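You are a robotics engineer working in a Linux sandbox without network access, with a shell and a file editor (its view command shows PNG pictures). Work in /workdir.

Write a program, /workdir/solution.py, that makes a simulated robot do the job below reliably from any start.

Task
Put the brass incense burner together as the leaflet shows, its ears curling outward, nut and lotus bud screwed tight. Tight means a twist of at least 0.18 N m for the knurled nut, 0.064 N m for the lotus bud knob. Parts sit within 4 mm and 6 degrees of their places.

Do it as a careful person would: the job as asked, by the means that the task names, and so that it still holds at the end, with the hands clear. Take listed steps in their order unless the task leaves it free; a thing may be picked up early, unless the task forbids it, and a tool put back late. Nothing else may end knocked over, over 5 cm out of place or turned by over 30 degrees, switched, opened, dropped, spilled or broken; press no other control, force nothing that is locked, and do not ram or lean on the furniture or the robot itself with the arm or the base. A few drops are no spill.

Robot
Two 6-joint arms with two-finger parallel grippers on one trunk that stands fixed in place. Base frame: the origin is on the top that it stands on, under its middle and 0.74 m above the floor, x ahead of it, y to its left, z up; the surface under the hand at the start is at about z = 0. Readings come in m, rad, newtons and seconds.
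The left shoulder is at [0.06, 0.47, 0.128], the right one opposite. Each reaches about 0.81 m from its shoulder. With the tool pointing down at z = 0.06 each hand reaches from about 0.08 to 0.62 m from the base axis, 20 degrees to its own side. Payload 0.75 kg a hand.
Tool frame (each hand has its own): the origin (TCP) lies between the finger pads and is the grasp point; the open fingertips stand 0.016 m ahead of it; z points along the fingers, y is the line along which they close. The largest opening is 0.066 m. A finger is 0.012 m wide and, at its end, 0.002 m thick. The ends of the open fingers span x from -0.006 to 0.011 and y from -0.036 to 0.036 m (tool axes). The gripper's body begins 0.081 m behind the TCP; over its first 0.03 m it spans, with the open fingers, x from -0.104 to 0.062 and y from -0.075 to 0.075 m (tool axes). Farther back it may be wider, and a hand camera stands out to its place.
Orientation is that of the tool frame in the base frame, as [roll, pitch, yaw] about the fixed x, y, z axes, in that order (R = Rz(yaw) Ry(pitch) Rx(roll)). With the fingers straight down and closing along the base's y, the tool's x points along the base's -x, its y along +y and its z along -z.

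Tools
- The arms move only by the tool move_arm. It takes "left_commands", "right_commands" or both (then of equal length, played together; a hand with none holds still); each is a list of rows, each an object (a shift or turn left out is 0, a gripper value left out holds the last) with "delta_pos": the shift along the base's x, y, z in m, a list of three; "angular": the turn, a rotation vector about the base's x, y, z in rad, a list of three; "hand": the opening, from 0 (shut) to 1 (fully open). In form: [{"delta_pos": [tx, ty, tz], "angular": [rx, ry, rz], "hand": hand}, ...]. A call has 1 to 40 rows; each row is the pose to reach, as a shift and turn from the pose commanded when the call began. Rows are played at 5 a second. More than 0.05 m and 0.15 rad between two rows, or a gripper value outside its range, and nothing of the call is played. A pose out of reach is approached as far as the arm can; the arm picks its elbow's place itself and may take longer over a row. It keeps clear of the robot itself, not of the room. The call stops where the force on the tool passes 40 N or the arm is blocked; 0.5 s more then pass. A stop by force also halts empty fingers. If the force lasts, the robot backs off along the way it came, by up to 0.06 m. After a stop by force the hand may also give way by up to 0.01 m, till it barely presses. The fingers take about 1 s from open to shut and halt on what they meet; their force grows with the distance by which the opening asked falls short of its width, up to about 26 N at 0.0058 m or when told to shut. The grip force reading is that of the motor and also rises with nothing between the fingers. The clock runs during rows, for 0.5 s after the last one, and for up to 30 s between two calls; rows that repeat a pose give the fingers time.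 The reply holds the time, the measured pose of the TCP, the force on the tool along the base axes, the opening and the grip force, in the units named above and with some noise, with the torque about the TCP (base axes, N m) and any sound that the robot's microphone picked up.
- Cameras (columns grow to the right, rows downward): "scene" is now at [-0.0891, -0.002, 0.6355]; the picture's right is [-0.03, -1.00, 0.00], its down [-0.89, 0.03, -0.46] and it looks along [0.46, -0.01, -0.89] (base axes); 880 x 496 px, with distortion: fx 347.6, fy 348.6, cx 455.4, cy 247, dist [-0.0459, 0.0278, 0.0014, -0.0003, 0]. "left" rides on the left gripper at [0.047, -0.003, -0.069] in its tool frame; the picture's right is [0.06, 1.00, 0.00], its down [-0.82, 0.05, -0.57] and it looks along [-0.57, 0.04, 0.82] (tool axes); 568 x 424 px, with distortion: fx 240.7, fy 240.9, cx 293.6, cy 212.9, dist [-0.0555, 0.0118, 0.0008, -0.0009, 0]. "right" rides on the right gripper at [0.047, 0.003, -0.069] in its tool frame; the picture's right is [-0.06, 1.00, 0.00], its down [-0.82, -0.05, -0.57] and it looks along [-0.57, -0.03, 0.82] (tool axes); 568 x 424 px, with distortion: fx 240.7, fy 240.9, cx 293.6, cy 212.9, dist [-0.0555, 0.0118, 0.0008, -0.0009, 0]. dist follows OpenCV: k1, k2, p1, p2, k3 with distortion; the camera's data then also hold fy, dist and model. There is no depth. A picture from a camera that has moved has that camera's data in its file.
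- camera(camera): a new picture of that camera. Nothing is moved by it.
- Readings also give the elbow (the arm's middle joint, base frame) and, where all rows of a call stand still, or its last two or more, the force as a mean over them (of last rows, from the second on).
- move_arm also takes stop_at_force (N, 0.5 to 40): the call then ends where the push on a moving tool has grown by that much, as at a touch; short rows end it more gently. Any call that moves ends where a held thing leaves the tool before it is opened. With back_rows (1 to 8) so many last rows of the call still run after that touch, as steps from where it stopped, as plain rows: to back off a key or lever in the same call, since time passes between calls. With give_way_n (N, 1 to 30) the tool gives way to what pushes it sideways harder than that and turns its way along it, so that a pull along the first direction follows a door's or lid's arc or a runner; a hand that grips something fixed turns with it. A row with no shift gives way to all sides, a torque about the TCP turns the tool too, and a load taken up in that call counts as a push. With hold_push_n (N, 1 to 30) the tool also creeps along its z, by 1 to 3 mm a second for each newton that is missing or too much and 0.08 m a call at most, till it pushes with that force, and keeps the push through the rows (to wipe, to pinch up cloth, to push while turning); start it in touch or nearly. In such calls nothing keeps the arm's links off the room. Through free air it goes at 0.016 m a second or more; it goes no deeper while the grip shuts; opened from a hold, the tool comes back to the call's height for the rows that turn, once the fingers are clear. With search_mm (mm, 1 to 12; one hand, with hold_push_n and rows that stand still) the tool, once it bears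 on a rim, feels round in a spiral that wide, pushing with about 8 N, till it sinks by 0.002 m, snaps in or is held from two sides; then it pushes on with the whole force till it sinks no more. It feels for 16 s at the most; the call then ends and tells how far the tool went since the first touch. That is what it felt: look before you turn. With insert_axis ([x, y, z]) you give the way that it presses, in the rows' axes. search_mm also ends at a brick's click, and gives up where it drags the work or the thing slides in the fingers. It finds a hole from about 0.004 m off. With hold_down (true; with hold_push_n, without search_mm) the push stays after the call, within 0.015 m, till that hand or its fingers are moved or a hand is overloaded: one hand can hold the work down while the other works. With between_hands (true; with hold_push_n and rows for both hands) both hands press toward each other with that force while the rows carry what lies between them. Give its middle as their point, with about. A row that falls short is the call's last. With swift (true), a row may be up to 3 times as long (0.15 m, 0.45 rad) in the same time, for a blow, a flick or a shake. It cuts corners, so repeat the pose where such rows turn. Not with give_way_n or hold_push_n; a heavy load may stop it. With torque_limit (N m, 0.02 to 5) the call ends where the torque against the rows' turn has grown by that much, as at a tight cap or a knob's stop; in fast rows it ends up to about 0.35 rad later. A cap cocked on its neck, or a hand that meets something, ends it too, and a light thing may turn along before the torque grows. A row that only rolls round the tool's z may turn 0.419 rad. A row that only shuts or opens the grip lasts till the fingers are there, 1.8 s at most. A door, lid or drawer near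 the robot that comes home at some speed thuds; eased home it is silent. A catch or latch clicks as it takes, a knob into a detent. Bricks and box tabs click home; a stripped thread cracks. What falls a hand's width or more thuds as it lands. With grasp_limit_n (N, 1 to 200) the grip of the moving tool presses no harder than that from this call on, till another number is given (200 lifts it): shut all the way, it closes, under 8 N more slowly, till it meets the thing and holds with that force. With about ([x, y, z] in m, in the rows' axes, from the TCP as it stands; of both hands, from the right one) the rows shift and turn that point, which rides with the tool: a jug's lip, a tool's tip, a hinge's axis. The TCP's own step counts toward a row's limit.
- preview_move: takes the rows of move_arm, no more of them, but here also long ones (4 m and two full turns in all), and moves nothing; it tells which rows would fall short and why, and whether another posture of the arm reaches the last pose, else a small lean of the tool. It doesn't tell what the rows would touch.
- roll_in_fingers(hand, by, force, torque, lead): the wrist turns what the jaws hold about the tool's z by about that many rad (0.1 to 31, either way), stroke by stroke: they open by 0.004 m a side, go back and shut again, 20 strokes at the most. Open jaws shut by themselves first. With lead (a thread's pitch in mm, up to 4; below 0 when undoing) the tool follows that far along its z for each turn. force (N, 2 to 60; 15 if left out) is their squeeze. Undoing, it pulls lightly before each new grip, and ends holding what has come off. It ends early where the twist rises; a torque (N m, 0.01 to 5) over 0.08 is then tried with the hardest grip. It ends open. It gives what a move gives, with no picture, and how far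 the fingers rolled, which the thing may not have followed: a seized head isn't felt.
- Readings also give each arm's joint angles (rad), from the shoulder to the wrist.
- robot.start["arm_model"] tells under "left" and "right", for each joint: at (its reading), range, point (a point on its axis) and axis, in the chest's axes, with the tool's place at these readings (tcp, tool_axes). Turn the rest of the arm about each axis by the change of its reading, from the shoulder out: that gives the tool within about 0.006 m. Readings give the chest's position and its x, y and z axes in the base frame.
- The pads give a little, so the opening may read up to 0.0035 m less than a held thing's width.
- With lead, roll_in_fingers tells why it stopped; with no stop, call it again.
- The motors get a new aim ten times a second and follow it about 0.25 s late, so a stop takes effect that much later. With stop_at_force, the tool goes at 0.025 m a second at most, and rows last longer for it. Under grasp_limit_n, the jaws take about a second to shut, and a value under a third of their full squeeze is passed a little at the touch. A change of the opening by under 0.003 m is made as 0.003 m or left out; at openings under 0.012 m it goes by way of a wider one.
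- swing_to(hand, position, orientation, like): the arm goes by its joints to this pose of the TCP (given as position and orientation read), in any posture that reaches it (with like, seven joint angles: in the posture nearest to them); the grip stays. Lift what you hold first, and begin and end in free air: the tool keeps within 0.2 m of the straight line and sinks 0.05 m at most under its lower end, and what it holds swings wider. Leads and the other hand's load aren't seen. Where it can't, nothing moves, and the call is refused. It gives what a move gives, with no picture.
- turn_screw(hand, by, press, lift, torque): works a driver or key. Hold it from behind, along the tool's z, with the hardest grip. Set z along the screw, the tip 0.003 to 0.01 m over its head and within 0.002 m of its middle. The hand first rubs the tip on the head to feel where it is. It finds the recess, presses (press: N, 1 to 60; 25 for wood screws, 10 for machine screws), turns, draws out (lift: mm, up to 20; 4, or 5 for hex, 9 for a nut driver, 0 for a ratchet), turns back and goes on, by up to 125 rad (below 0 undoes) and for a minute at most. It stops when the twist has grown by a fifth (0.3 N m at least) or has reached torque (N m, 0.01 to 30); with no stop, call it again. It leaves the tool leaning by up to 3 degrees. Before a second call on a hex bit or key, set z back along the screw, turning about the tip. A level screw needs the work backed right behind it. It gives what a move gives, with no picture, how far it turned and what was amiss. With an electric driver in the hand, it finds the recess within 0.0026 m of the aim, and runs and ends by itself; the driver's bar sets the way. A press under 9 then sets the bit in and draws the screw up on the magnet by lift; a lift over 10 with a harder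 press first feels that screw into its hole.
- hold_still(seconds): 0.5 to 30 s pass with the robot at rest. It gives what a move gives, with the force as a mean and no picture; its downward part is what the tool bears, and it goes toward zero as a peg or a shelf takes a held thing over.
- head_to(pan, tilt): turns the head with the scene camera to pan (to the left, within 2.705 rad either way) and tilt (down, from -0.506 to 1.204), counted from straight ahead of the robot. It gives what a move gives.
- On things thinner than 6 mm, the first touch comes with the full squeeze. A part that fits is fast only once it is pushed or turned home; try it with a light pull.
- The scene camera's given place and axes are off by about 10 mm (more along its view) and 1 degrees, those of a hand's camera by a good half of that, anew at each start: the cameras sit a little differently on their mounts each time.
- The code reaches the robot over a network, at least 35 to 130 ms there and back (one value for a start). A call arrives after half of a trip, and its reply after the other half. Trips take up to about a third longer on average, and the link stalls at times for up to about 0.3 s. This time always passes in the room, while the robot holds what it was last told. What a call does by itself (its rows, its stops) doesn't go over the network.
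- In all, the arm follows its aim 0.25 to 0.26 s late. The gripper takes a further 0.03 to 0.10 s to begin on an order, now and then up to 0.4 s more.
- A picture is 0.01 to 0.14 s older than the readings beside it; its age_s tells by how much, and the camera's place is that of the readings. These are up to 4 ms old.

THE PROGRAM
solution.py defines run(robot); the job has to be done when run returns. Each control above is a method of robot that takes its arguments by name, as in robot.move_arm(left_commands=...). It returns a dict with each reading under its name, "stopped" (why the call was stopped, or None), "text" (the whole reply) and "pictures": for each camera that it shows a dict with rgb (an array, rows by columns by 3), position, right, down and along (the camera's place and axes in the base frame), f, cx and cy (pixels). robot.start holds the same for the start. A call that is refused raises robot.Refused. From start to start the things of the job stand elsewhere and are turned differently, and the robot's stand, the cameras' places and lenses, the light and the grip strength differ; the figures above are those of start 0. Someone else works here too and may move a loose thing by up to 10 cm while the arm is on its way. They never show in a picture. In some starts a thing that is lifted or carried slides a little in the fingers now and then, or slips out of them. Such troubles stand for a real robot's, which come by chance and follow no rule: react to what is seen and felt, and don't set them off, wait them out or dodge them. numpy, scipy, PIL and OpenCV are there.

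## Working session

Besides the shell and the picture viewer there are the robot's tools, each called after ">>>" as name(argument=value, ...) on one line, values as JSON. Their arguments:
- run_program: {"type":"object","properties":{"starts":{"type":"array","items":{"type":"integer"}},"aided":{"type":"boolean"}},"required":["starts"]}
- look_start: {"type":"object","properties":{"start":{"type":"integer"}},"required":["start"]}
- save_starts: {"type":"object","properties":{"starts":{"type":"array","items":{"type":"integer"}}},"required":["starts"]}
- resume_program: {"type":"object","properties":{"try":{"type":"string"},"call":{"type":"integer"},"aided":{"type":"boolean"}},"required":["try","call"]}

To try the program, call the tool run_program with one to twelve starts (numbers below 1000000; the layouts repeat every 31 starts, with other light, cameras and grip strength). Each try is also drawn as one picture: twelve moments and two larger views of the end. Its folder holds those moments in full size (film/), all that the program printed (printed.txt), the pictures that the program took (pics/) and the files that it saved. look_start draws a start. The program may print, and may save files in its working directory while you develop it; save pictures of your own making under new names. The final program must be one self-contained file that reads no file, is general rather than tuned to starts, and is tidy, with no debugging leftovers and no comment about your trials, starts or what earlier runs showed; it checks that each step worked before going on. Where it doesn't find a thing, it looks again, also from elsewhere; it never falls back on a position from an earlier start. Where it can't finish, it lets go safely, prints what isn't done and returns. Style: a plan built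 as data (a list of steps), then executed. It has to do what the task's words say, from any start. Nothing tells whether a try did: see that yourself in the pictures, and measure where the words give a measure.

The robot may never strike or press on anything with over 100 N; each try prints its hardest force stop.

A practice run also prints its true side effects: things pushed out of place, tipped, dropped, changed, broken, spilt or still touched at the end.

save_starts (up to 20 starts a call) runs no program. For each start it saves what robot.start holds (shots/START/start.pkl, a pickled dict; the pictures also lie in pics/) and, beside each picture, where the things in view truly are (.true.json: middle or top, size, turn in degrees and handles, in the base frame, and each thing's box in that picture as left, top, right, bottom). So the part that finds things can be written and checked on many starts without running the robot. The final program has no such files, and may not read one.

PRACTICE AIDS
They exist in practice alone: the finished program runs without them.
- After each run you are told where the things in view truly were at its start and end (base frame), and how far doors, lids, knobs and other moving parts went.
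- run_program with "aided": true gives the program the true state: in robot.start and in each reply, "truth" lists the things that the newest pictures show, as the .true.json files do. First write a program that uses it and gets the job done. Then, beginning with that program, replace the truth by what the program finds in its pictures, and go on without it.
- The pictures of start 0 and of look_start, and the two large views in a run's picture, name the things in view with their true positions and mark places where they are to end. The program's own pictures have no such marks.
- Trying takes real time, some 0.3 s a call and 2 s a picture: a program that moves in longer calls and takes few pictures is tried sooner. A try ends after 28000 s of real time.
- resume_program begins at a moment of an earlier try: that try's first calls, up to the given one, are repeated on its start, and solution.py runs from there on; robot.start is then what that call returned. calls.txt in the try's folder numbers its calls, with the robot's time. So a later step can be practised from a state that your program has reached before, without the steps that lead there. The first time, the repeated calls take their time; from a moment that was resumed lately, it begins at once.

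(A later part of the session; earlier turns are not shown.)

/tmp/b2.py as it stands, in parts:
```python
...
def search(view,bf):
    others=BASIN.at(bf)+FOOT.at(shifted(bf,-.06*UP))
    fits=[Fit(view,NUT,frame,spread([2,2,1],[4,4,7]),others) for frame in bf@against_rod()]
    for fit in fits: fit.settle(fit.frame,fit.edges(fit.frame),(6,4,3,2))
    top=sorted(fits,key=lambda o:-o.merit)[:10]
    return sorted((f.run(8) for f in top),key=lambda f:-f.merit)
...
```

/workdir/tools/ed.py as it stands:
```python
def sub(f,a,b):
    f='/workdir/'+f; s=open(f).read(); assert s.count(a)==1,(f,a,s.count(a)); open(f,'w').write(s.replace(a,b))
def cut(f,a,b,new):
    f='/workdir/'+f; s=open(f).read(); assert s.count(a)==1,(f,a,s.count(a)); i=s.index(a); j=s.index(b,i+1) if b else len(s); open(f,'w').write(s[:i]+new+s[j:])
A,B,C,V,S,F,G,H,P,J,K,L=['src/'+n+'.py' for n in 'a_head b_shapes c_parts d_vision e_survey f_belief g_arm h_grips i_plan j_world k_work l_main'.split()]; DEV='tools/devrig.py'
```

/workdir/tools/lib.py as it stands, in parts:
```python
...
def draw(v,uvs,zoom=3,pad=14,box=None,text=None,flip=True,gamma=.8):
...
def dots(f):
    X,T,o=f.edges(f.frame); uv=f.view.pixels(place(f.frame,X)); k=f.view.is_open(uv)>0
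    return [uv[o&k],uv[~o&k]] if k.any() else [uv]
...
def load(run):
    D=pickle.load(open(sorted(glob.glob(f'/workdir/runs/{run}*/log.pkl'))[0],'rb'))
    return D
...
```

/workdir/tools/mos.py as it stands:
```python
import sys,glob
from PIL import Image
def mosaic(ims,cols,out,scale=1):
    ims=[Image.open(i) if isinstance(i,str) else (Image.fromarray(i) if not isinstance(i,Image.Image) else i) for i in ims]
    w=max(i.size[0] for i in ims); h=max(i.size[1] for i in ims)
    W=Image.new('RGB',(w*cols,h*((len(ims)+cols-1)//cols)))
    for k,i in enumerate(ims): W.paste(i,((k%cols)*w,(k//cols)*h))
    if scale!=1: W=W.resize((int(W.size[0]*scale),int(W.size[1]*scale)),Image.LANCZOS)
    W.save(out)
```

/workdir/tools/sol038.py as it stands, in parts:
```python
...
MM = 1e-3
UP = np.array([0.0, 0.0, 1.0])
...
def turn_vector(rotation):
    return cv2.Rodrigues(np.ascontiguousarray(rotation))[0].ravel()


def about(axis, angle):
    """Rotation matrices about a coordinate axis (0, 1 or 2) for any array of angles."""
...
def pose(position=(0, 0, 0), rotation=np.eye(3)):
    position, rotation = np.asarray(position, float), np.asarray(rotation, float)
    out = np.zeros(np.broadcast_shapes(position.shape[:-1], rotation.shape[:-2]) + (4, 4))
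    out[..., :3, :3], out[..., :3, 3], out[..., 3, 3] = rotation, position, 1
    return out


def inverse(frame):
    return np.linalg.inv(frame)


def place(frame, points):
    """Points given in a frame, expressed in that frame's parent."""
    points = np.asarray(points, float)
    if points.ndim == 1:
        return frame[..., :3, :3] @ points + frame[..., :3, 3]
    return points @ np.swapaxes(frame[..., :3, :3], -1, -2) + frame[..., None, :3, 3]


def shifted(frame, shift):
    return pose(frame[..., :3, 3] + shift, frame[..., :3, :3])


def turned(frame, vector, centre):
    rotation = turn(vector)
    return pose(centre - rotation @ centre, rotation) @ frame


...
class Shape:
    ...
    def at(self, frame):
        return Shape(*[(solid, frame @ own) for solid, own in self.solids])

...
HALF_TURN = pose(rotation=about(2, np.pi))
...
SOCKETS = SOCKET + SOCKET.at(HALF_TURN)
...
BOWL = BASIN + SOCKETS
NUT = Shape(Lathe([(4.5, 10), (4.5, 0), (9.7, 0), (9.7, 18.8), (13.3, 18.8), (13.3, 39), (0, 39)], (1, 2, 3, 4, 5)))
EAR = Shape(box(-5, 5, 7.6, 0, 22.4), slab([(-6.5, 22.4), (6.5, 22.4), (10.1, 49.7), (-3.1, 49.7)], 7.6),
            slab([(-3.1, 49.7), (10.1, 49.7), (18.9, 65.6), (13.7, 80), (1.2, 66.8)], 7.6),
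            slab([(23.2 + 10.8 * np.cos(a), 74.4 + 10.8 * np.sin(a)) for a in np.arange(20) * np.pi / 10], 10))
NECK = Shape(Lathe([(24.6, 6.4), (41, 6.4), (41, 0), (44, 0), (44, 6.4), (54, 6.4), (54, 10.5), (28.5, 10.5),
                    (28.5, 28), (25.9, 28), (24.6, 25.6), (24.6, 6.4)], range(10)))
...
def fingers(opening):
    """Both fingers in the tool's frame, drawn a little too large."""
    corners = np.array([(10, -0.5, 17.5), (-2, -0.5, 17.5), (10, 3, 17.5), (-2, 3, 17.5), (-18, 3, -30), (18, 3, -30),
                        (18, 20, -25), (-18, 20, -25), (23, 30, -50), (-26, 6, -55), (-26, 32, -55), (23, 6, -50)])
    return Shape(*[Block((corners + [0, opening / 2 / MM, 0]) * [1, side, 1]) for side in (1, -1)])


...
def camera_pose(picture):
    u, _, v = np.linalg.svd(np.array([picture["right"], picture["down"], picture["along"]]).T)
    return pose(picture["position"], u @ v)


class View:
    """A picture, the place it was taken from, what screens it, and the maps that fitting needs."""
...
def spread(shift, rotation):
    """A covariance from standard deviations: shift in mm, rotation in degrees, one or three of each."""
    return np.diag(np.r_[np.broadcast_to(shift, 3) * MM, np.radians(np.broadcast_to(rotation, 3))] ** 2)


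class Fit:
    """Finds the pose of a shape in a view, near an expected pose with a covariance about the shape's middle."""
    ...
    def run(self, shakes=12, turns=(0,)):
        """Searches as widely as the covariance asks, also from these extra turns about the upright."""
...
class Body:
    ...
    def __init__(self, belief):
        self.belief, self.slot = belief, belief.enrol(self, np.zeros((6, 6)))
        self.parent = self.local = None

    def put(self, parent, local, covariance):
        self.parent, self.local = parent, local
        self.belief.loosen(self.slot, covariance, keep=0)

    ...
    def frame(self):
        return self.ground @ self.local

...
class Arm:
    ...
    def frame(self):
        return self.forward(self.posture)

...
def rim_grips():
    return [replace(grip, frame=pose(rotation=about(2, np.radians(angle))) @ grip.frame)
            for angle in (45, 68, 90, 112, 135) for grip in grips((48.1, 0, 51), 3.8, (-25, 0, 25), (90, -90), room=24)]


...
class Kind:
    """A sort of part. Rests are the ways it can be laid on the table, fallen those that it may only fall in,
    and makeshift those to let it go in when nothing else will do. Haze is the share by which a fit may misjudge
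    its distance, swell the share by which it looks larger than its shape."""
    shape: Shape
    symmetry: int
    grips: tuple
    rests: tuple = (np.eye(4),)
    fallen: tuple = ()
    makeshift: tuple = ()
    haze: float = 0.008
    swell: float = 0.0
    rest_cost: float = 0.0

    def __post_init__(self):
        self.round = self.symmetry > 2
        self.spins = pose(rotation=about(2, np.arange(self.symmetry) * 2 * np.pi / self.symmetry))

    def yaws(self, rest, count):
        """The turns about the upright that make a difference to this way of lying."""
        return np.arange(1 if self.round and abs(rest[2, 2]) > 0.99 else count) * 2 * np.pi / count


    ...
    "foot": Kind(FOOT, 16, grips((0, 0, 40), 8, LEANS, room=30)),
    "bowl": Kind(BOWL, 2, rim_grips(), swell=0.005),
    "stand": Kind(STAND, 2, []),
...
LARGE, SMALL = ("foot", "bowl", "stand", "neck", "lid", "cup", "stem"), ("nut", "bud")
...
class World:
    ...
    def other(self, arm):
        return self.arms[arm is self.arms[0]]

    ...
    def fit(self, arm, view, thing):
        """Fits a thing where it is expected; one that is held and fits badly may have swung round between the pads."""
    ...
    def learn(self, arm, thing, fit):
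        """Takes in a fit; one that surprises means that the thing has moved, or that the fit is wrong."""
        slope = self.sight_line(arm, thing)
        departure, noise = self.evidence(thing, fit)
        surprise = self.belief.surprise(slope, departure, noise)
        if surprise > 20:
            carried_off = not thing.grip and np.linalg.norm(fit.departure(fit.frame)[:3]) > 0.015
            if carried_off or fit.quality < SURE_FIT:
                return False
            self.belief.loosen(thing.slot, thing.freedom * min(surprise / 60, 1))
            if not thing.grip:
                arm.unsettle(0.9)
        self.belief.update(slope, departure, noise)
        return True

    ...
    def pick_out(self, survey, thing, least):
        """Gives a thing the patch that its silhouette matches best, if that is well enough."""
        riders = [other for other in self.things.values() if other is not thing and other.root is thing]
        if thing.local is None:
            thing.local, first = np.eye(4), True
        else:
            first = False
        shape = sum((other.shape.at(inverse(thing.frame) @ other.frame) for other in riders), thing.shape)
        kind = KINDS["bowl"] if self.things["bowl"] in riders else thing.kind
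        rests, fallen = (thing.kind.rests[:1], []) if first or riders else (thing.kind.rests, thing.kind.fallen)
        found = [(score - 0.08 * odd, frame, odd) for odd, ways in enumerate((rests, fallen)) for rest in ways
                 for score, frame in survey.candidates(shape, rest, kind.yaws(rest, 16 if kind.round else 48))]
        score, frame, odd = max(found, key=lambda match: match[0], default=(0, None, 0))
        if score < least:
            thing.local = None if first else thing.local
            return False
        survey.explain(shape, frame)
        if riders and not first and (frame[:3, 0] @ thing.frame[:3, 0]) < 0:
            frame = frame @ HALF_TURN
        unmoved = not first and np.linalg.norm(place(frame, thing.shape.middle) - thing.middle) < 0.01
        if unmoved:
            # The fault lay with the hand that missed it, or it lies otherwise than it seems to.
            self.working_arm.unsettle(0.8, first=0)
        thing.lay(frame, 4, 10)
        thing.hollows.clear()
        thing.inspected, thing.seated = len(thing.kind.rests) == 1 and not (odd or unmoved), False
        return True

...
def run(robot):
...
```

```bash
cd /workdir; python - <<'E'
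import glob,re,collections
res=collections.defaultdict(list)
for f in sorted(glob.glob('/workdir/runs/0[23]*/printed.txt')):
    cur=None
    for l in open(f,errors='ignore'):
        m=re.search(r'FIT IN (.*)',l)
        if m: cur=[m.group(1).split()[-1],f.split('/')[-2],0]; res[cur[0]].append(cur)
        elif cur and 'lower from' in l: cur[2]+=1
        elif cur and re.search(r'TAKE|SET DOWN|== mark [a-z_]+ |TROUBLE',l) and 'mark in' not in l: cur=None
for k,v in res.items(): print(k,len(v),sorted(collections.Counter(x[2] for x in v).items()))
print([x[1:] for x in res['neck'] if x[2]>1])
E
cat > /tmp/n1.py <<'E'
import sys; sys.path.insert(0,'/workdir/tools')
from lib import *
def pic(n,run='038_start208'):
    f=glob.glob('/workdir/runs/%s/pics/%03d_*.png'%(run,n))[0]; p=json.load(open(f[:-3]+'json')); p['rgb']=cv2.imread(f)[...,::-1].copy(); return p
bowl=pose([.185,.016,.06],about(2,np.radians(-145)))
ims=[]
for n in (430,433,438,451,487,570):
    p=pic(n); v=View(p); side=-1 if n>590 else 1
    mount=pose(np.array([.047,.003*side,-.069]),camera_pose(dict(position=[0,0,0],right=[-.06*side,1,0],down=[-.82,-.05*side,-.57],along=[-.57,-.03*side,.82]))[:3,:3])
    tool=v.frame@inverse(mount)
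    v.screen=fingers(.056).at(tool)
    exp=pose(place(tool,[.002,0,.008])-.024*UP)
    fn=Fit(v,NECK,exp,spread(6,4)).run(24)
    B=BOWL+NUT.at(pose(3.5*MM*UP))+EAR.at(pose([.0704,0,.019]))+EAR.at(HALF_TURN@pose([.0704,0,.019]))
    fb=Fit(v,B,bowl,spread(12,4),NECK.at(fn.frame)).run(24)
    fo=Fit(v,BOWL,fb.frame,spread(3,2),NECK.at(fn.frame)+NUT.at(fb.frame@pose(3.5*MM*UP))).run(12)
    rel=inverse(fb.frame)@fn.frame; tx=inverse(fb.frame)[:3,:3]@tool[:3,:3]
    print(n,'neck q %.2f  all q %.2f n %d | bowl only q %.2f n %d'%(fn.quality,fb.quality,fb.count,fo.quality,fo.count),'off along tool x,y',(rel[:3,3]*[1,1,0])@tx[:,:2]*1e3,'h %.1f'%(rel[2,3]*1e3-49.6),'tilt %.1f'%np.degrees(np.arccos(rel[2,2])),'bowl-only shift',(fo.frame-fb.frame)[:3,3]*1e3)
    ims.append(draw(v,[np.concatenate(dots(fn)),np.concatenate(dots(fb))],zoom=1,box=(0,0,568,424),text=str(n)))
cv2.imwrite('/tmp/o.png',np.vstack([np.hstack(ims[:3]),np.hstack(ims[3:])])[...,::-1])
E
python /tmp/n1.py
```

```text
stem 72 [(0, 9), (1, 57), (2, 4), (5, 1), (17, 1)]
bowl 69 [(0, 7), (1, 55), (2, 6), (14, 1)]
nut 63 [(0, 3), (1, 3), (2, 48), (3, 7), (5, 1), (8, 1)]
ear 145 [(0, 37), (1, 87), (2, 14), (3, 3), (4, 1), (8, 1), (17, 2)]
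neck 52 [(0, 4), (1, 40), (2, 3), (3, 2), (6, 1), (7, 1), (10, 1)]
cup 50 [(0, 2), (1, 44), (2, 2), (3, 2)]
lid 53 [(0, 7), (1, 45), (2, 1)]
bud 49 [(0, 2), (1, 2), (2, 42), (3, 3)]
[['020_start4', 2], ['025_start46', 2], ['026_start35', 10], ['026_start55', 2], ['031_start110', 6], ['033_start148', 3], ['033_start153', 7], ['033_start156', 3]]
430 neck q 0.77  all q 0.24 n 476 | bowl only q 0.16 n 301 off along tool x,y [-36.82  13.47] h 62.9 tilt 2.3 bowl-only shift [ 0.54 -0.02 -0.54]
433 neck q 0.73  all q 0.28 n 303 | bowl only q 0.26 n 102 off along tool x,y [-15.9    2.25] h 35.7 tilt 4.6 bowl-only shift [0.76 0.35 0.18]
438 neck q 0.72  all q 0.20 n 428 | bowl only q 0.22 n 173 off along tool x,y [-14.06  -3.15] h 21.9 tilt 2.1 bowl-only shift [-2.33 -3.15 -7.97]
451 neck q 0.68  all q 0.22 n 432 | bowl only q 0.27 n 173 off along tool x,y [-10.79   2.12] h 29.1 tilt 6.3 bowl-only shift [ 0.23  0.71 -1.12]
487 neck q 0.63  all q 0.22 n 409 | bowl only q 0.25 n 155 off along tool x,y [-6.97 -1.25] h 15.9 tilt 10.6 bowl-only shift [ 1.17 -2.71  3.24]
570 neck q 0.52  all q 0.54 n 533 | bowl only q 0.56 n 373 off along tool x,y [ 27.71 -56.98] h 44.8 tilt 13.9 bowl-only shift [-0.11  0.1  -0.08]
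```

View /tmp/o.png

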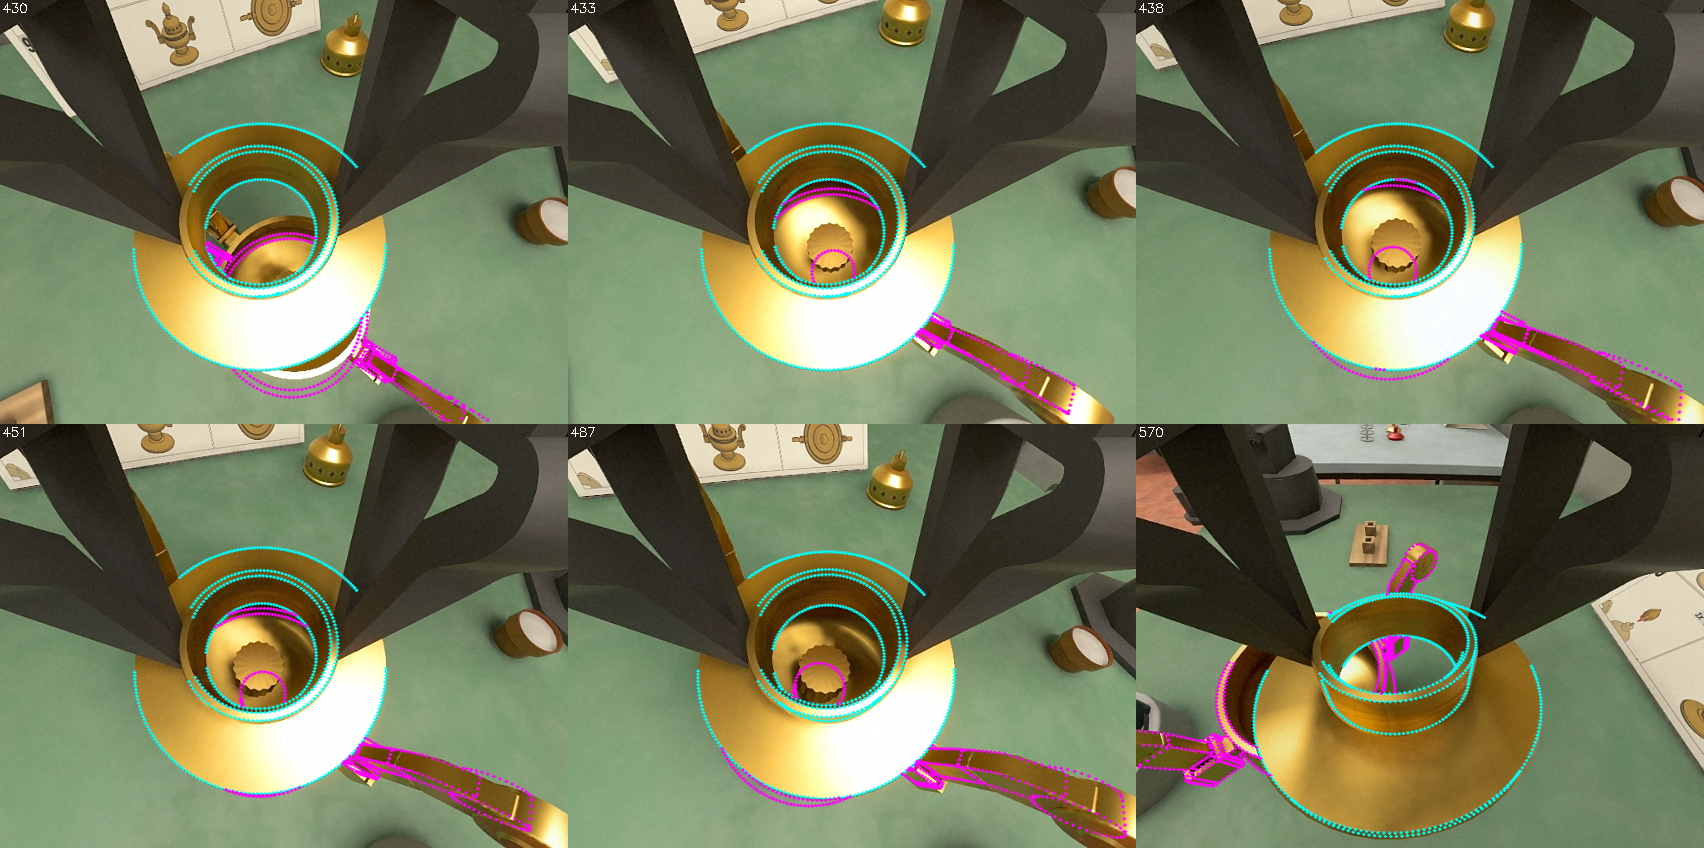

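```bash
cd /workdir; for r in 033_start153 031_start110 026_start35 033_start156; do echo "=== $r"; grep -a -A34 "FIT IN neck" runs/$r/printed.txt | grep -a -v "mark" | cut -c1-170 | head -30; done
```

```text
=== 033_start153
[427 691s] FIT IN neck
[427 691s] VANTAGE {} [42.4  0. ] 179.0
[429 697s]    fit r neck q 0.67 n 609 s 2 [-0.  -0.   0.1] [0.1 0.  2.9]
[429 697s]    fit r bowl q 0.56 n 240 s 3 [ 2.1 -1.2 -1.4] [ 0.3  0.5 -0.4]
[429 697s]        neck err [0.2 1.9 2.1] tilt 0 | bowl err [-0.7  2.7 -0. ] tilt 0
[432 700s]    fit r neck q 0.68 n 610 s 1 [-0. -0.  0.] [ 0.  -0.   0.7]
[432 700s]    fit r bowl q 0.24 n 4 s 0 [ 0.2 -0.3 -0.1] [ 0.   0.1 -0.3]
[432 700s]        neck err [0.8 2.9 2.1] tilt 1 | bowl err [-0.7  2.7 -0. ] tilt 0
[437 705s]    fit r neck q 0.70 n 610 s 1 [-0.  0. -0.] [ 0.  -0.   0.9]
[437 705s]    fit r bowl q 0.49 n 15 s 1 [0.8 0.3 0.5] [ 0.   0.8 -0. ]
[437 705s]        neck err [0.5 2.9 1.3] tilt 0 | bowl err [-0.7  2.7 -0. ] tilt 0
[441 710s]   lower from 11.4 to -8.0: at 4.6 side [0.9 0.7] F [-1.1 -1.7 -1.1]
[447 715s]    fit r neck q 0.70 n 609 s 1 [-0.  0.  0.] [ 0.2 -0.1  0.1]
[447 715s]    fit r bowl q 0.42 n 15 s 4 [ 1.7 -0.8 -0.2] [-0.   0.1 -1.3]
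[447 715s]        neck err [0.8 2.8 1.6] tilt 1 | bowl err [-0.7  2.7 -0. ] tilt 0
[451 720s]   lower from 11.4 to -8.0: at 7.8 side [0.6 0.5] F [2.1 6.  3.1]
[454 722s]    fit r neck q 0.69 n 609 s 0 [-0.  0.  0.] [ 0.1 -0.  -0. ]
[454 722s]    fit r bowl q 0.37 n 8 s 2 [ 1.6 -0.   0.2] [ 0.   0.7 -0.7]
[454 722s]        neck err [1.  2.6 2. ] tilt 0 | bowl err [-0.7  2.7 -0. ] tilt 0
[456 726s]   lower from 11.4 to -8.0: at 9.5 side [0.8 1.3] F [ 0.8 -1.5  0.9]
[460 729s]    fit r neck q 0.69 n 610 s 1 [ 0.  0. -0.] [ 0.1 -0.1  0.5]
[460 729s]    fit r bowl q 0.28 n 5 s 0 [ 0.2 -0.2  0.1] [ 0.   0.2 -0.1]
[460 729s]        neck err [0.5 2.5 1.9] tilt 0 | bowl err [-0.7  2.7 -0. ] tilt 0
[463 733s]   lower from 11.4 to -8.0: at 5.0 side [0.4 1.3] F [2.9 4.6 4.9]
[469 738s]    fit r neck q 0.69 n 609 s 1 [-0.  0. -0.] [ 0.1 -0.   0.2]
[469 738s]    fit r bowl q 0.40 n 10 s 2 [ 1.6 -0.2 -0.1] [-0.   0.3 -0.8]
[469 738s]        neck err [1.1 2.8 1.4] tilt 0 | bowl err [-0.7  2.7 -0. ] tilt 0
[472 743s]   lower from 11.4 to -8.0: at 5.4 side [0.2 0.4] F [-1.8 -3.1  7.2]
[477 747s]    fit r neck q 0.70 n 608 s 7 [0. 0. 0.] [ 1.9 -0.5 -0.2]
[477 747s]    fit r bowl q 0.31 n 5 s 0 [ 0.3 -0.1  0.4] [ 0.   0.3 -0. ]
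=== 031_start110
[405 610s] FIT IN neck
[407 616s]    fit r neck q 0.60 n 551 s 0 [ 0.  0. -0.] [ 0.1  0.1 -0. ]
[407 616s]    fit r bowl q 0.52 n 302 s 2 [ 2.1 -3.  -1.7] [-0.3  0.2  0. ]
[407 616s]        neck err [ 1.4 -1.4  1.7] tilt 1 | bowl err [1.9 0.1 0.3] tilt 0
[411 620s]    fit r neck q 0.60 n 551 s 0 [ 0.  0. -0.] [ 0.1  0.1 -0. ]
[411 620s]    fit r bowl q 0.54 n 285 s 0 [-0.  -0.7  0.9] [0.2 0.1 0.1]
[411 620s]        neck err [ 2.  -1.2  1.9] tilt 0 | bowl err [1.9 0.  0.3] tilt 0
[413 622s]    fit r neck q 0.60 n 552 s 0 [ 0.  0. -0.] [-0.   0.1 -0. ]
[413 622s]    fit r bowl q 0.49 n 256 s 1 [ 0.2 -0.4  1.2] [0.2 0.  0.2]
[413 622s]        neck err [ 1.6 -1.5  1.7] tilt 0 | bowl err [1.9 0.  0.3] tilt 0
[415 625s]   lower from 11.4 to -8.0: at 7.9 side [0.3 0.5] F [10.5 18.5  0.7]
[419 628s]    fit r neck q 0.61 n 551 s 0 [ 0.  0. -0.] [ 0.  0. -0.]
[419 628s]    fit r bowl q 0.50 n 248 s 0 [ 0.2 -0.5  0.8] [0.2 0.  0.2]
[419 628s]        neck err [ 1.6 -1.3  1.1] tilt 0 | bowl err [1.9 0.  0.3] tilt 0
[421 631s]   lower from 11.4 to -8.0: at 7.7 side [-0.9  1.1] F [4.  7.8 2.2]
[426 635s]    fit r neck q 0.60 n 552 s 0 [-0.  0. -0.] [ 0.1  0.  -0. ]
[426 635s]    fit r bowl q 0.51 n 252 s 2 [ 0.3 -0.2  0.9] [0.7 0.1 0.4]
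[426 635s]        neck err [ 2.  -1.2  0.4] tilt 0 | bowl err [ 1.9 -0.   0.2] tilt 0
[429 640s]   lower from 11.4 to -8.0: at 5.8 side [0.4 1.3] F [4.3 5.  4.5]
[434 644s]    fit r neck q 0.61 n 552 s 1 [-0.   0.  -0.1] [ 0.8 -0.1 -0. ]
[434 644s]    fit r bowl q 0.47 n 244 s 0 [-0.2 -0.7  0.1] [-0.1  0.1  0.2]
[434 644s]        neck err [ 1.8 -1.   0.9] tilt 1 | bowl err [ 1.9 -0.   0.2] tilt 0
[436 647s]   lower from 11.4 to -8.0: at 8.4 side [-0.4  1.1] F [3.  5.8 2.2]
[440 650s]    fit r neck q 0.60 n 552 s 1 [-0.  0. -0.] [ 0.8 -0.1 -0. ]
[440 650s]    fit r bowl q 0.51 n 254 s 0 [ 0.1 -0.6  0.4] [ 0.3 -0.   0.1]
[440 650s]        neck err [ 2.1 -1.5  1.2] tilt 1 | bowl err [ 1.9 -0.1  0.2] tilt 0
[442 653s]   lower from 11.4 to -8.0: at 8.5 side [0.5 0.9] F [ 6.1  9.9 -1.5]
[446 656s]    fit r neck q 0.59 n 551 s 1 [-0.  -0.  -0.1] [ 0.6 -0.  -0. ]
[446 656s]    fit r bowl q 0.52 n 249 s 0 [-0.1 -0.6  0.9] [ 0.  -0.   0.1]
[446 656s]        neck err [ 2.  -1.5  1.2] tilt 1 | bowl err [ 1.9 -0.1  0.2] tilt 0
=== 026_start35
[386 622s] FIT IN neck
[388 626s]    fit r neck q 0.65 n 680 s 1 [-0.  -0.1  0.2] [0.  0.  0.7]
[388 626s]    fit r bowl q 0.57 n 260 s 3 [ 2.4 -1.5 -1.4] [-0.   0.6 -0. ]
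[388 626s]        neck err [3.5 3.8 2.3] tilt 0 | bowl err [1.7 3.3 0.6] tilt 0
[391 630s]    fit r neck q 0.67 n 680 s 1 [-0.  -0.   0.1] [ 0.  -0.   1.3]
[391 630s]    fit r bowl q 0.26 n 33 s 14 [-1.9 -2.8 -4.3] [-1.9  0.6 -0. ]
[391 630s]        neck err [6.1 4.7 6.5] tilt 0 | bowl err [2.  3.2 0.5] tilt 0
[396 636s]    fit r neck q 0.68 n 680 s 1 [-0.  -0.   0.1] [0.  0.  0.3]
[396 636s]    fit r bowl q 0.00 n 0 s 0 [0. 0. 0.] [0. 0. 0.]
[396 636s]        neck err [5.2 5.  6.4] tilt 1 | bowl err [2.  3.2 0.5] tilt 0
[397 638s]   lower from 11.4 to -8.0: at 12.5 side [-0.4 -0.6] F [ 1.9  5.4 17.8]
[401 641s]    fit r neck q 0.68 n 681 s 1 [-0. -0.  0.] [-0.2  0.1  0.9]
[401 641s]    fit r bowl q 0.00 n 0 s 0 [0. 0. 0.] [0. 0. 0.]
[401 641s]        neck err [5.5 4.9 6.2] tilt 1 | bowl err [2.  3.2 0.5] tilt 0
[408 650s]   lower from 11.4 to -8.0: at 5.3 side [2.5 0.8] F [ 6.8 16.   3.2]
[414 655s]    fit r neck q 0.68 n 681 s 1 [ 0.  0. -0.] [ 0.4  0.  -0.7]
[414 655s]    fit r bowl q 0.00 n 0 s 0 [0. 0. 0.] [0. 0. 0.]
[414 655s]        neck err [6.  4.9 6. ] tilt 1 | bowl err [2.  3.2 0.5] tilt 0
[419 662s]   lower from 11.4 to -8.0: at 11.6 side [0.1 0.1] F [ 3.6  4.3 19.6]
[423 664s]    fit r neck q 0.67 n 681 s 1 [ 0. -0.  0.] [-0.3  0.2 -0.3]
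[423 664s]    fit r bowl q 0.00 n 0 s 0 [0. 0. 0.] [0. 0. 0.]
[423 664s]        neck err [5.8 4.5 5.4] tilt 1 | bowl err [2.  3.2 0.5] tilt 0
[425 668s]   lower from 11.4 to -8.0: at 9.2 side [ 2.3 -0.6] F [ 0.5 -7.9  2.7]
[431 673s]    fit r neck q 0.66 n 680 s 34 [-0.  -0.  -0.4] [-4.5  0.8  0.1]
[431 673s]    fit r bowl q 0.00 n 0 s 0 [0. 0. 0.] [0. 0. 0.]
[431 673s]        neck err [5.4 4.5 5.1] tilt 5 | bowl err [2.  3.2 0.5] tilt 0
[437 680s]   lower from 11.4 to -8.0: at 9.4 side [1.  0.5] F [ 4.8 14.4  0.8]
[441 684s]    fit r neck q 0.66 n 679 s 0 [ 0.   0.1 -0.1] [-0.2  0.   0. ]
[441 684s]    fit r bowl q 0.52 n 18 s 37 [ 6.  -7.4 -4.2] [-0.7  1.4 -0.3]
[441 684s]        neck err [5.7 4.5 5.1] tilt 1 | bowl err [2.  3.2 0.5] tilt 0
=== 033_start156
[533 781s] FIT IN neck
[533 781s] VANTAGE {} [94.9  0. ] 223.0
[534 785s] !! move_arm stopped in row 5 (left hand): the held thing left the tool; the commanded pose is now the measured one []
[535 786s] TROUBLE the left arm was stopped: stopped in row 5 (left hand): the held thing left the tool; the commanded pose is now the measured one ['<lambda>', 'fit_in',
[535 786s] BACK OUT
[536 787s] LOSE neck back_out
[536 787s] TROUBLE the neck is not where it was ['steps', 'perform', 'back_out', 'lose']
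[544 800s] found True neck err [-0.2 -1.1  0. ] tilt 0
[547 806s] inspected neck err [-0.8 -0.8 -0. ] tilt 0 yaw 0 -113.0
[547 806s] FREE? neck 0.1
[547 806s] TAKE neck left pitch 0 cost 0.1 final
[549 808s]    fit l neck q 0.61 n 414 s 1 [-0.3 -0.7  0.2] [-0.4  0.   2.6]
[549 808s]        neck err [-1.1 -0.5 -0. ] tilt 0
[551 810s]    fit l neck q 0.63 n 465 s 1 [ 0.3 -0.5 -0.2] [-0.1  0.2  2.1]
[551 810s]        neck err [-0.9 -0.7 -0. ] tilt 0
[553 811s]    fit l neck q 0.64 n 530 s 0 [ 0.2 -0.  -0.1] [-0.1  0.1  2.1]
[553 811s]        neck err [-0.8 -0.6 -0. ] tilt 0
[556 814s]    fit l neck q 0.61 n 597 s 1 [0.3 0.2 0.3] [-0.1  0.2  3.1]
[556 814s]        neck err [-0.6 -0.7 -0. ] tilt 0
[557 816s]   gripped width 56.7 off [-0.4  1.2 -1. ]
[559 817s]    fit l neck q 0.66 n 590 s 1 [-0.2  0.3  0.2] [-0.1  0.1 -0.4]
[559 817s]        neck err [-0.9 -1.7  0.2] tilt 0
[559 817s] FIT IN neck
[559 817s] VANTAGE {} [94.9  0. ] 218.0
[561 822s]    fit l neck q 0.66 n 591 s 0 [0.  0.  0.1] [-0.  -0.   0.1]
[561 822s]    fit l bowl q 0.56 n 252 s 1 [ 2.8 -0.7  0. ] [0.1 0.4 0. ]
[561 822s]        neck err [-2.9  1.5  2.2] tilt 0 | bowl err [-2.6 -1.2  0.1] tilt 0
[564 826s]    fit l neck q 0.66 n 590 s 0 [-0.  0.  0.] [0.  0.  0.2]
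[564 826s]    fit l bowl q 0.00 n 0 s 0 [0. 0. 0.] [0. 0. 0.]
[564 826s]        neck err [-3.2  0.9  2.1] tilt 0 | bowl err [-2.6 -1.2  0.1] tilt 0
```

```bash
cd /workdir; cat > /tmp/n2.py <<'E'
import sys; sys.path.insert(0,'/workdir/tools')
from lib import *
def pic(n,run='038_start208'):
    f=glob.glob('/workdir/runs/%s/pics/%03d_*.png'%(run,n))[0]; p=json.load(open(f[:-3]+'json')); p['rgb']=cv2.imread(f)[...,::-1].copy(); return p,f
bowl=pose([.185,.016,.06],about(2,np.radians(-145)))
ims=[]
for n in (430,433,438,570,605,660):
    p,f=pic(n); v=View(p); side=-1 if 'left' in f else 1
    mount=pose(np.array([.047,.003*side,-.069]),camera_pose(dict(position=[0,0,0],right=[-.06*side,1,0],down=[-.82,-.05*side,-.57],along=[-.57,-.03*side,.82]))[:3,:3])
    tool=v.frame@inverse(mount)
    v.screen=fingers(.056).at(tool)
    exp=pose(place(tool,[.002,0,.008])-.024*UP)
    fn=max((Fit(v,NECK,turned(exp,a*tool[:3,1],tool[:3,3]),spread(6,4)).run(12) for a in (-.2,0,.2)),key=lambda f:f.quality)
    rest=NUT.at(pose(3.5*MM*UP))+EAR.at(pose([.0704,0,.019]))+EAR.at(HALF_TURN@pose([.0704,0,.019]))
    rng=np.random.default_rng(0)
    fb=max((Fit(v,BOWL+rest,shifted(bowl,rng.normal(size=3)*.012),spread(12,4),NECK.at(fn.frame)).run(12) for _ in range(25)),key=lambda f:f.quality)
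    fo=Fit(v,BOWL,fb.frame,spread(2,1.5),NECK.at(fn.frame)+rest.at(fb.frame)).run(12)
    fnut=Fit(v,NUT,fb.frame@pose(3.5*MM*UP),spread(2,1.5),NECK.at(fn.frame)+BOWL.at(fb.frame)).run(12)
    rel=inverse(fb.frame)@fn.frame; tx=inverse(fb.frame)[:3,:3]@tool[:3,:3]
    print(n,'pitch %.0f'%np.degrees(np.arcsin(-tool[2,0])),'neck q %.2f  all q %.2f n %d | bowl only q %.2f n %d | nut q %.2f n %d'%(fn.quality,fb.quality,fb.count,fo.quality,fo.count,fnut.quality,fnut.count),'off along tool x,y',(rel[:3,3]*[1,1,0])@tx[:,:2]*1e3,'h %.1f'%(rel[2,3]*1e3-49.6),'tilt %.1f'%np.degrees(np.arccos(rel[2,2])),'bowl-only shift',(fo.frame-fb.frame)[:3,3]*1e3,'raw err',(fb.frame-bowl)[:3,3]*1e3,np.degrees(turn_vector(fb.frame[:3,:3]@bowl[:3,:3].T)),flush=True)
    ims.append(draw(v,[np.concatenate(dots(fn)),np.concatenate(dots(fb))],zoom=1,box=(0,0,568,424),text=str(n)))
cv2.imwrite('/tmp/o.png',np.vstack([np.hstack(ims[:3]),np.hstack(ims[3:])])[...,::-1])
E
time python /tmp/n2.py
```

```text
430 pitch -18 neck q 0.77  all q 0.29 n 466 | bowl only q 0.36 n 311 | nut q 0.00 n 0 off along tool x,y [-26.3   15.54] h 56.2 tilt 2.6 bowl-only shift [-0.23  0.24 -0.02] raw err [12.41 17.15  0.75] [ 1.18  0.32 -1.63]
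433 pitch -18 neck q 0.73  all q 0.27 n 330 | bowl only q 0.35 n 66 | nut q 0.18 n 36 off along tool x,y [-12.33  -2.24] h 26.4 tilt 2.4 bowl-only shift [ 3.4   4.37 -0.66] raw err [ 2.54 22.89 -4.79] [ 0.53  0.76 -2.65]
438 pitch -16 neck q 0.72  all q 0.25 n 848 | bowl only q 0.30 n 454 | nut q 0.34 n 81 off along tool x,y [-2.02  0.17] h -11.6 tilt 0.5 bowl-only shift [ 0.13  0.11 -0.04] raw err [11.3  15.04 21.16] [-1.07  2.15 -5.05]
570 pitch 5 neck q 0.52  all q 0.54 n 533 | bowl only q 0.59 n 354 | nut q 0.00 n 0 off along tool x,y [ 27.72 -56.98] h 44.8 tilt 13.9 bowl-only shift [-0.11  0.1  -0.07] raw err [-18.07  11.68   1.75] [2.52 1.7  4.48]
605 pitch 28 neck q 0.56  all q 0.39 n 548 | bowl only q 0.56 n 310 | nut q 0.00 n 0 off along tool x,y [-13.84 -12.26] h 22.4 tilt 12.4 bowl-only shift [-1.05  0.64  0.63] raw err [ 8.73 -0.34 -2.55] [ 1.73 -3.61 -1.56]
660 pitch 28 neck q 0.56  all q 0.35 n 460 | bowl only q 0.56 n 235 | nut q 0.07 n 3 off along tool x,y [-18.01 -14.69] h 32.2 tilt 12.7 bowl-only shift [-0.96  0.47  0.62] raw err [ 9.5   0.33 -2.44] [ 1.5  -3.97 -1.82]
real	2m4.350s
user	2m47.148s
sys	0m0.184s
```

View /tmp/o.png

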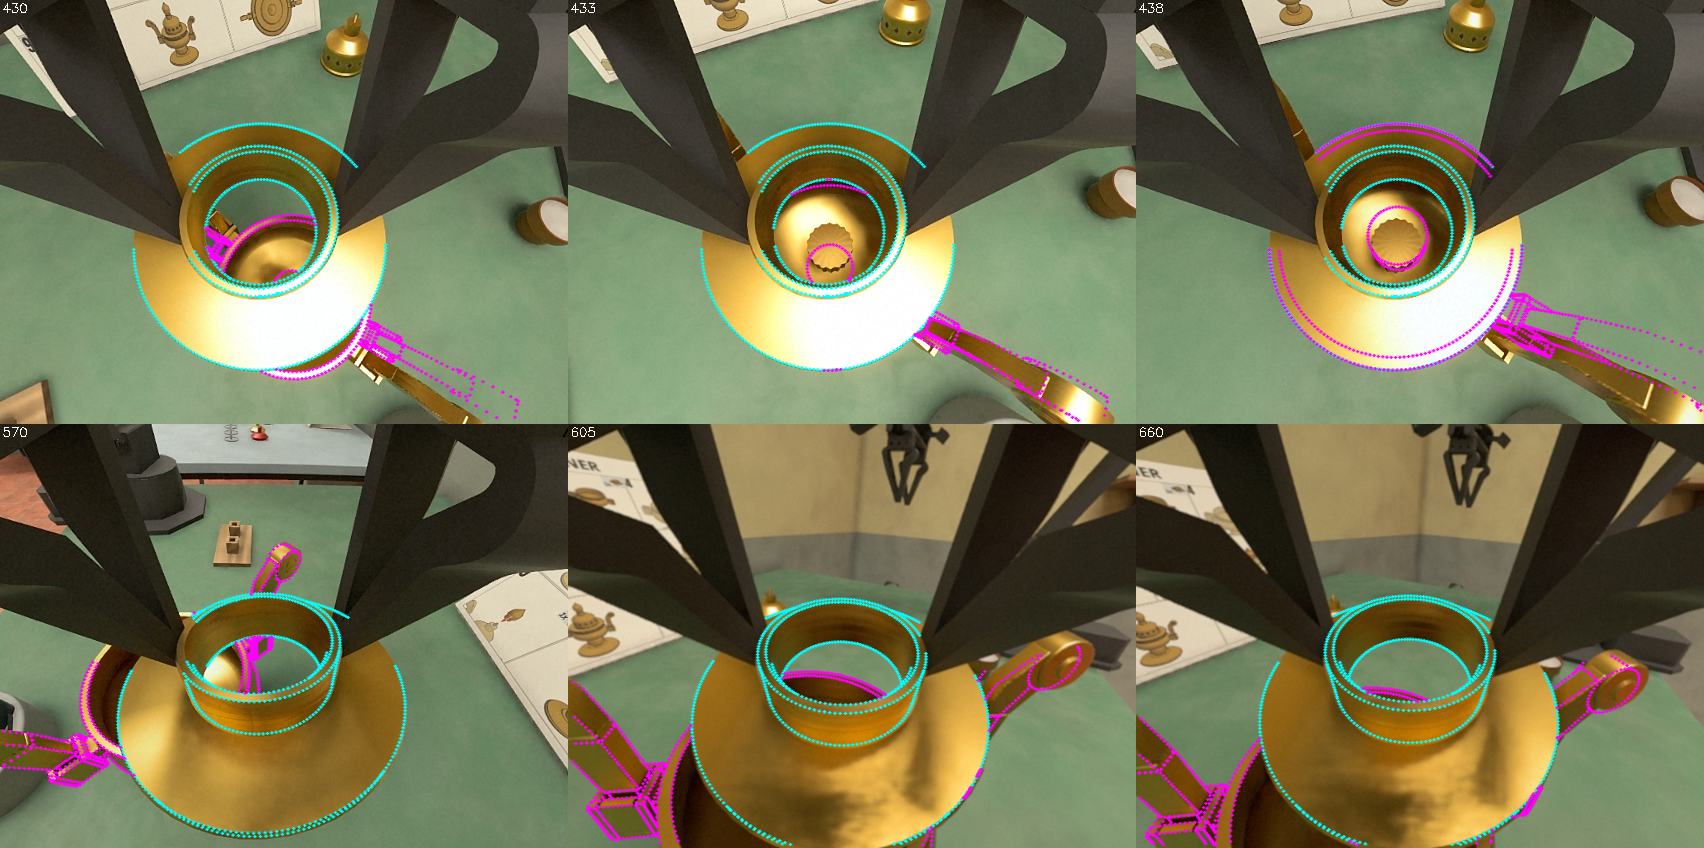

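```bash
cd /workdir; python - <<'E'
import glob,re,collections
rows=collections.defaultdict(list); alln=collections.defaultdict(list)
for f in sorted(glob.glob('/workdir/runs/02[5-9]*/printed.txt')+glob.glob('/workdir/runs/03*/printed.txt')):
    cur='-';held=None
    for l in open(f,errors='ignore'):
        m=re.search(r'FIT IN (.*)',l)
        if m: cur=m.group(1).split()[-1]
        elif re.search(r'TAKE|SET DOWN|TROUBLE|SOCKETS from',l): cur='-'
        m=re.search(r'fit ([lr]) (.*?) q ([\d.]+) n (\d+) s (\d+) (.*)',l)
        if m:
            nm=m.group(2).split()[-1]; q,n,s=float(m.group(3)),int(m.group(4)),int(m.group(5))
            if nm!=cur and cur!='-':
                alln[cur,nm].append((n,q,s))
                if s>12 and q>.25 and n>25: rows[cur,nm].append((n,q,s))
import numpy as np
for k,v in sorted(alln.items()):
    a=np.array(v); print(k,len(a),'n pct',np.percentile(a[:,0],[5,25,50,75]).round(), 'surprising:',sorted(rows[k])[:30])
E
```

```text
('bowl', 'foot') 206 n pct [ 34.  51.  78. 105.] surprising: [(30, 0.59, 13), (38, 0.64, 24), (74, 0.49, 13), (132, 0.56, 21)]
('bowl', 'stem') 206 n pct [0. 0. 0. 4.] surprising: [(77, 0.47, 14), (87, 0.53, 13), (98, 0.51, 15), (101, 0.51, 16)]
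('bud', 'lid') 509 n pct [156. 164. 174. 184.] surprising: [(154, 0.63, 14)]
('cup', 'neck') 162 n pct [117. 204. 228. 255.] surprising: [(137, 0.77, 15)]
('ear', 'bowl') 770 n pct [215. 270. 316. 448.] surprising: [(284, 0.71, 13), (321, 0.61, 15), (322, 0.62, 14), (386, 0.35, 103), (397, 0.46, 14), (428, 0.62, 15), (430, 0.41, 13), (441, 0.52, 14), (480, 0.4, 17), (481, 0.46, 13)]
('lid', 'cup') 149 n pct [ 0.  0.  0. 55.] surprising: [(55, 0.36, 50), (89, 0.62, 20), (109, 0.46, 13), (111, 0.58, 19), (114, 0.71, 15), (140, 0.48, 13), (141, 0.42, 17), (150, 0.56, 19), (150, 0.57, 20)]
('lid', 'neck') 149 n pct [25. 48. 74. 98.] surprising: [(80, 0.55, 14), (91, 0.58, 17), (101, 0.49, 22)]
('neck', 'bowl') 182 n pct [  1.  39. 124. 230.] surprising: [(33, 0.26, 14), (46, 0.4, 38), (62, 0.4, 14), (98, 0.33, 19), (103, 0.32, 21), (132, 0.45, 17), (134, 0.42, 13), (152, 0.45, 19)]
('nut', 'bowl') 573 n pct [274. 394. 533. 591.] surprising: [(256, 0.5, 14), (341, 0.56, 33), (386, 0.51, 17), (460, 0.45, 28), (492, 0.34, 14), (558, 0.37, 21), (572, 0.53, 13), (658, 0.42, 17)]
('stem', 'foot') 216 n pct [135. 179. 224. 260.] surprising: [(232, 0.7, 17)]
```

```bash
cd /workdir/tools; python - <<'E'
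from ed import *
sub(H,'''    its distance, swell the share by which it looks larger than its shape."""''',
'''    its distance, swell the share by which it looks larger than its shape. A fit on fewer edge points than scraps
    may confirm its pose, but not overturn it."""''')
sub(H,"    swell: float = 0.0\n","    swell: float = 0.0\n    scraps: int = 0\n")
sub(H,"rim_grips(), swell=0.005),","rim_grips(), swell=0.005, scraps=180),")
sub(J,"        if surprise > 20:\n            carried_off","        if surprise > 8 and fit.count < thing.kind.scraps:\n            return False\n        if surprise > 20:\n            carried_off")
sub(F,"        self.parent = self.local = None\n","        self.parent = self.local = self.placing = None\n")
sub(F,"        self.parent, self.local = parent, local\n","        self.parent, self.local, self.placing = parent, local, (parent, local, covariance)\n")
sub(J,'''        """Gives a thing the patch that its silhouette matches best, if that is well enough."""
        riders = [other for other in self.things.values() if other is not thing and other.root is thing]
''','''        """Gives a thing the patch that its silhouette matches best, if that is well enough.
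        What merely rests on it is taken to sit as it was put there."""
        riders = [other for other in self.things.values() if other is not thing and other.root is thing]
        for rider in riders:
            if rider.name not in SMALL:
                rider.put(*rider.placing)
''')
E
cd /workdir; sed -n 374,396p runs/038_start208/calls.txt | tr '\n' '|'; grep -n "def shifted" -A8 src/a_head.py; grep -n "def turned" -A8 src/a_head.py; grep -n "\.local\[.*\] *=[^=]" src/*.py
python - <<'E'
import glob,re,collections,numpy as np
n=collections.defaultdict(list)
for f in sorted(glob.glob('/workdir/runs/02[5-9]*/printed.txt')+glob.glob('/workdir/runs/03*/printed.txt')):
    cur='-'
    for l in open(f,errors='ignore'):
        m=re.search(r'(FIT IN|TAKE|SET DOWN|SOCKETS from|== mark [a-z_]+) ?(\w*)',l)
        if m and 'mark in' not in l: cur=m.group(1)+' '+(m.group(2) if not m.group(2).isdigit() else '')
        m=re.search(r'fit ([lr]) bowl q ([\d.]+) n (\d+) s (\d+) (.*)',l)
        if m and float(m.group(2))>.25 and int(m.group(3))>25: n[cur].append((int(m.group(3)),int(m.group(4))))
for k,v in sorted(n.items()):
    a=np.array(v); print(k,len(a),'few',(a[:,0]<180).sum(),'would be rejected',[tuple(map(int,x)) for x in a[(a[:,0]<180)&(a[:,1]>8)]])
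E
```

```text
374 583.6 s move_arm|375 585.0 s move_arm|376 586.5 s move_arm|377 586.6 s camera|378 592.6 s move_arm|379 592.6 s camera|380 597.3 s move_arm|381 599.2 s move_arm|382 599.2 s camera|383 600.8 s move_arm|384 600.9 s camera|385 602.2 s move_arm|386 602.3 s camera|387 604.1 s move_arm|388 604.1 s camera|389 605.7 s move_arm|390 607.5 s move_arm|391 607.6 s camera|392 615.6 s move_arm|393 615.6 s camera|394 617.5 s move_arm|395 618.7 s move_arm|396 618.8 s camera|70:def shifted(frame, shift):
71-    return pose(frame[..., :3, 3] + shift, frame[..., :3, :3])
72-
73-
74-def turned(frame, vector, centre):
75-    rotation = turn(vector)
76-    return pose(centre - rotation @ centre, rotation) @ frame
77-
78-
74:def turned(frame, vector, centre):
75-    rotation = turn(vector)
76-    return pose(centre - rotation @ centre, rotation) @ frame
77-
78-
79-def heading(frame):
80-    return np.arctan2(frame[..., 1, 0], frame[..., 0, 0])
81-
- 4 few 0 would be rejected []
== mark begin parts 40 few 12 would be rejected [(84, 16), (95, 9), (73, 13)]
== mark lost  3 few 0 would be rejected []
== mark put_on nut 13 few 1 would be rejected [(101, 25)]
== mark tighten nut 94 few 0 would be rejected []
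FIT IN bowl 206 few 3 would be rejected []
FIT IN first 402 few 3 would be rejected []
FIT IN neck 142 few 81 would be rejected [(103, 21), (98, 19), (73, 10), (33, 14), (134, 13), (152, 19), (132, 17), (139, 9), (46, 38), (62, 14)]
FIT IN nut 474 few 0 would be rejected []
FIT IN second 367 few 0 would be rejected []
SOCKETS from  325 few 15 would be rejected []
TAKE bowl 260 few 0 would be rejected []
TAKE nut 26 few 1 would be rejected [(168, 11)]
```

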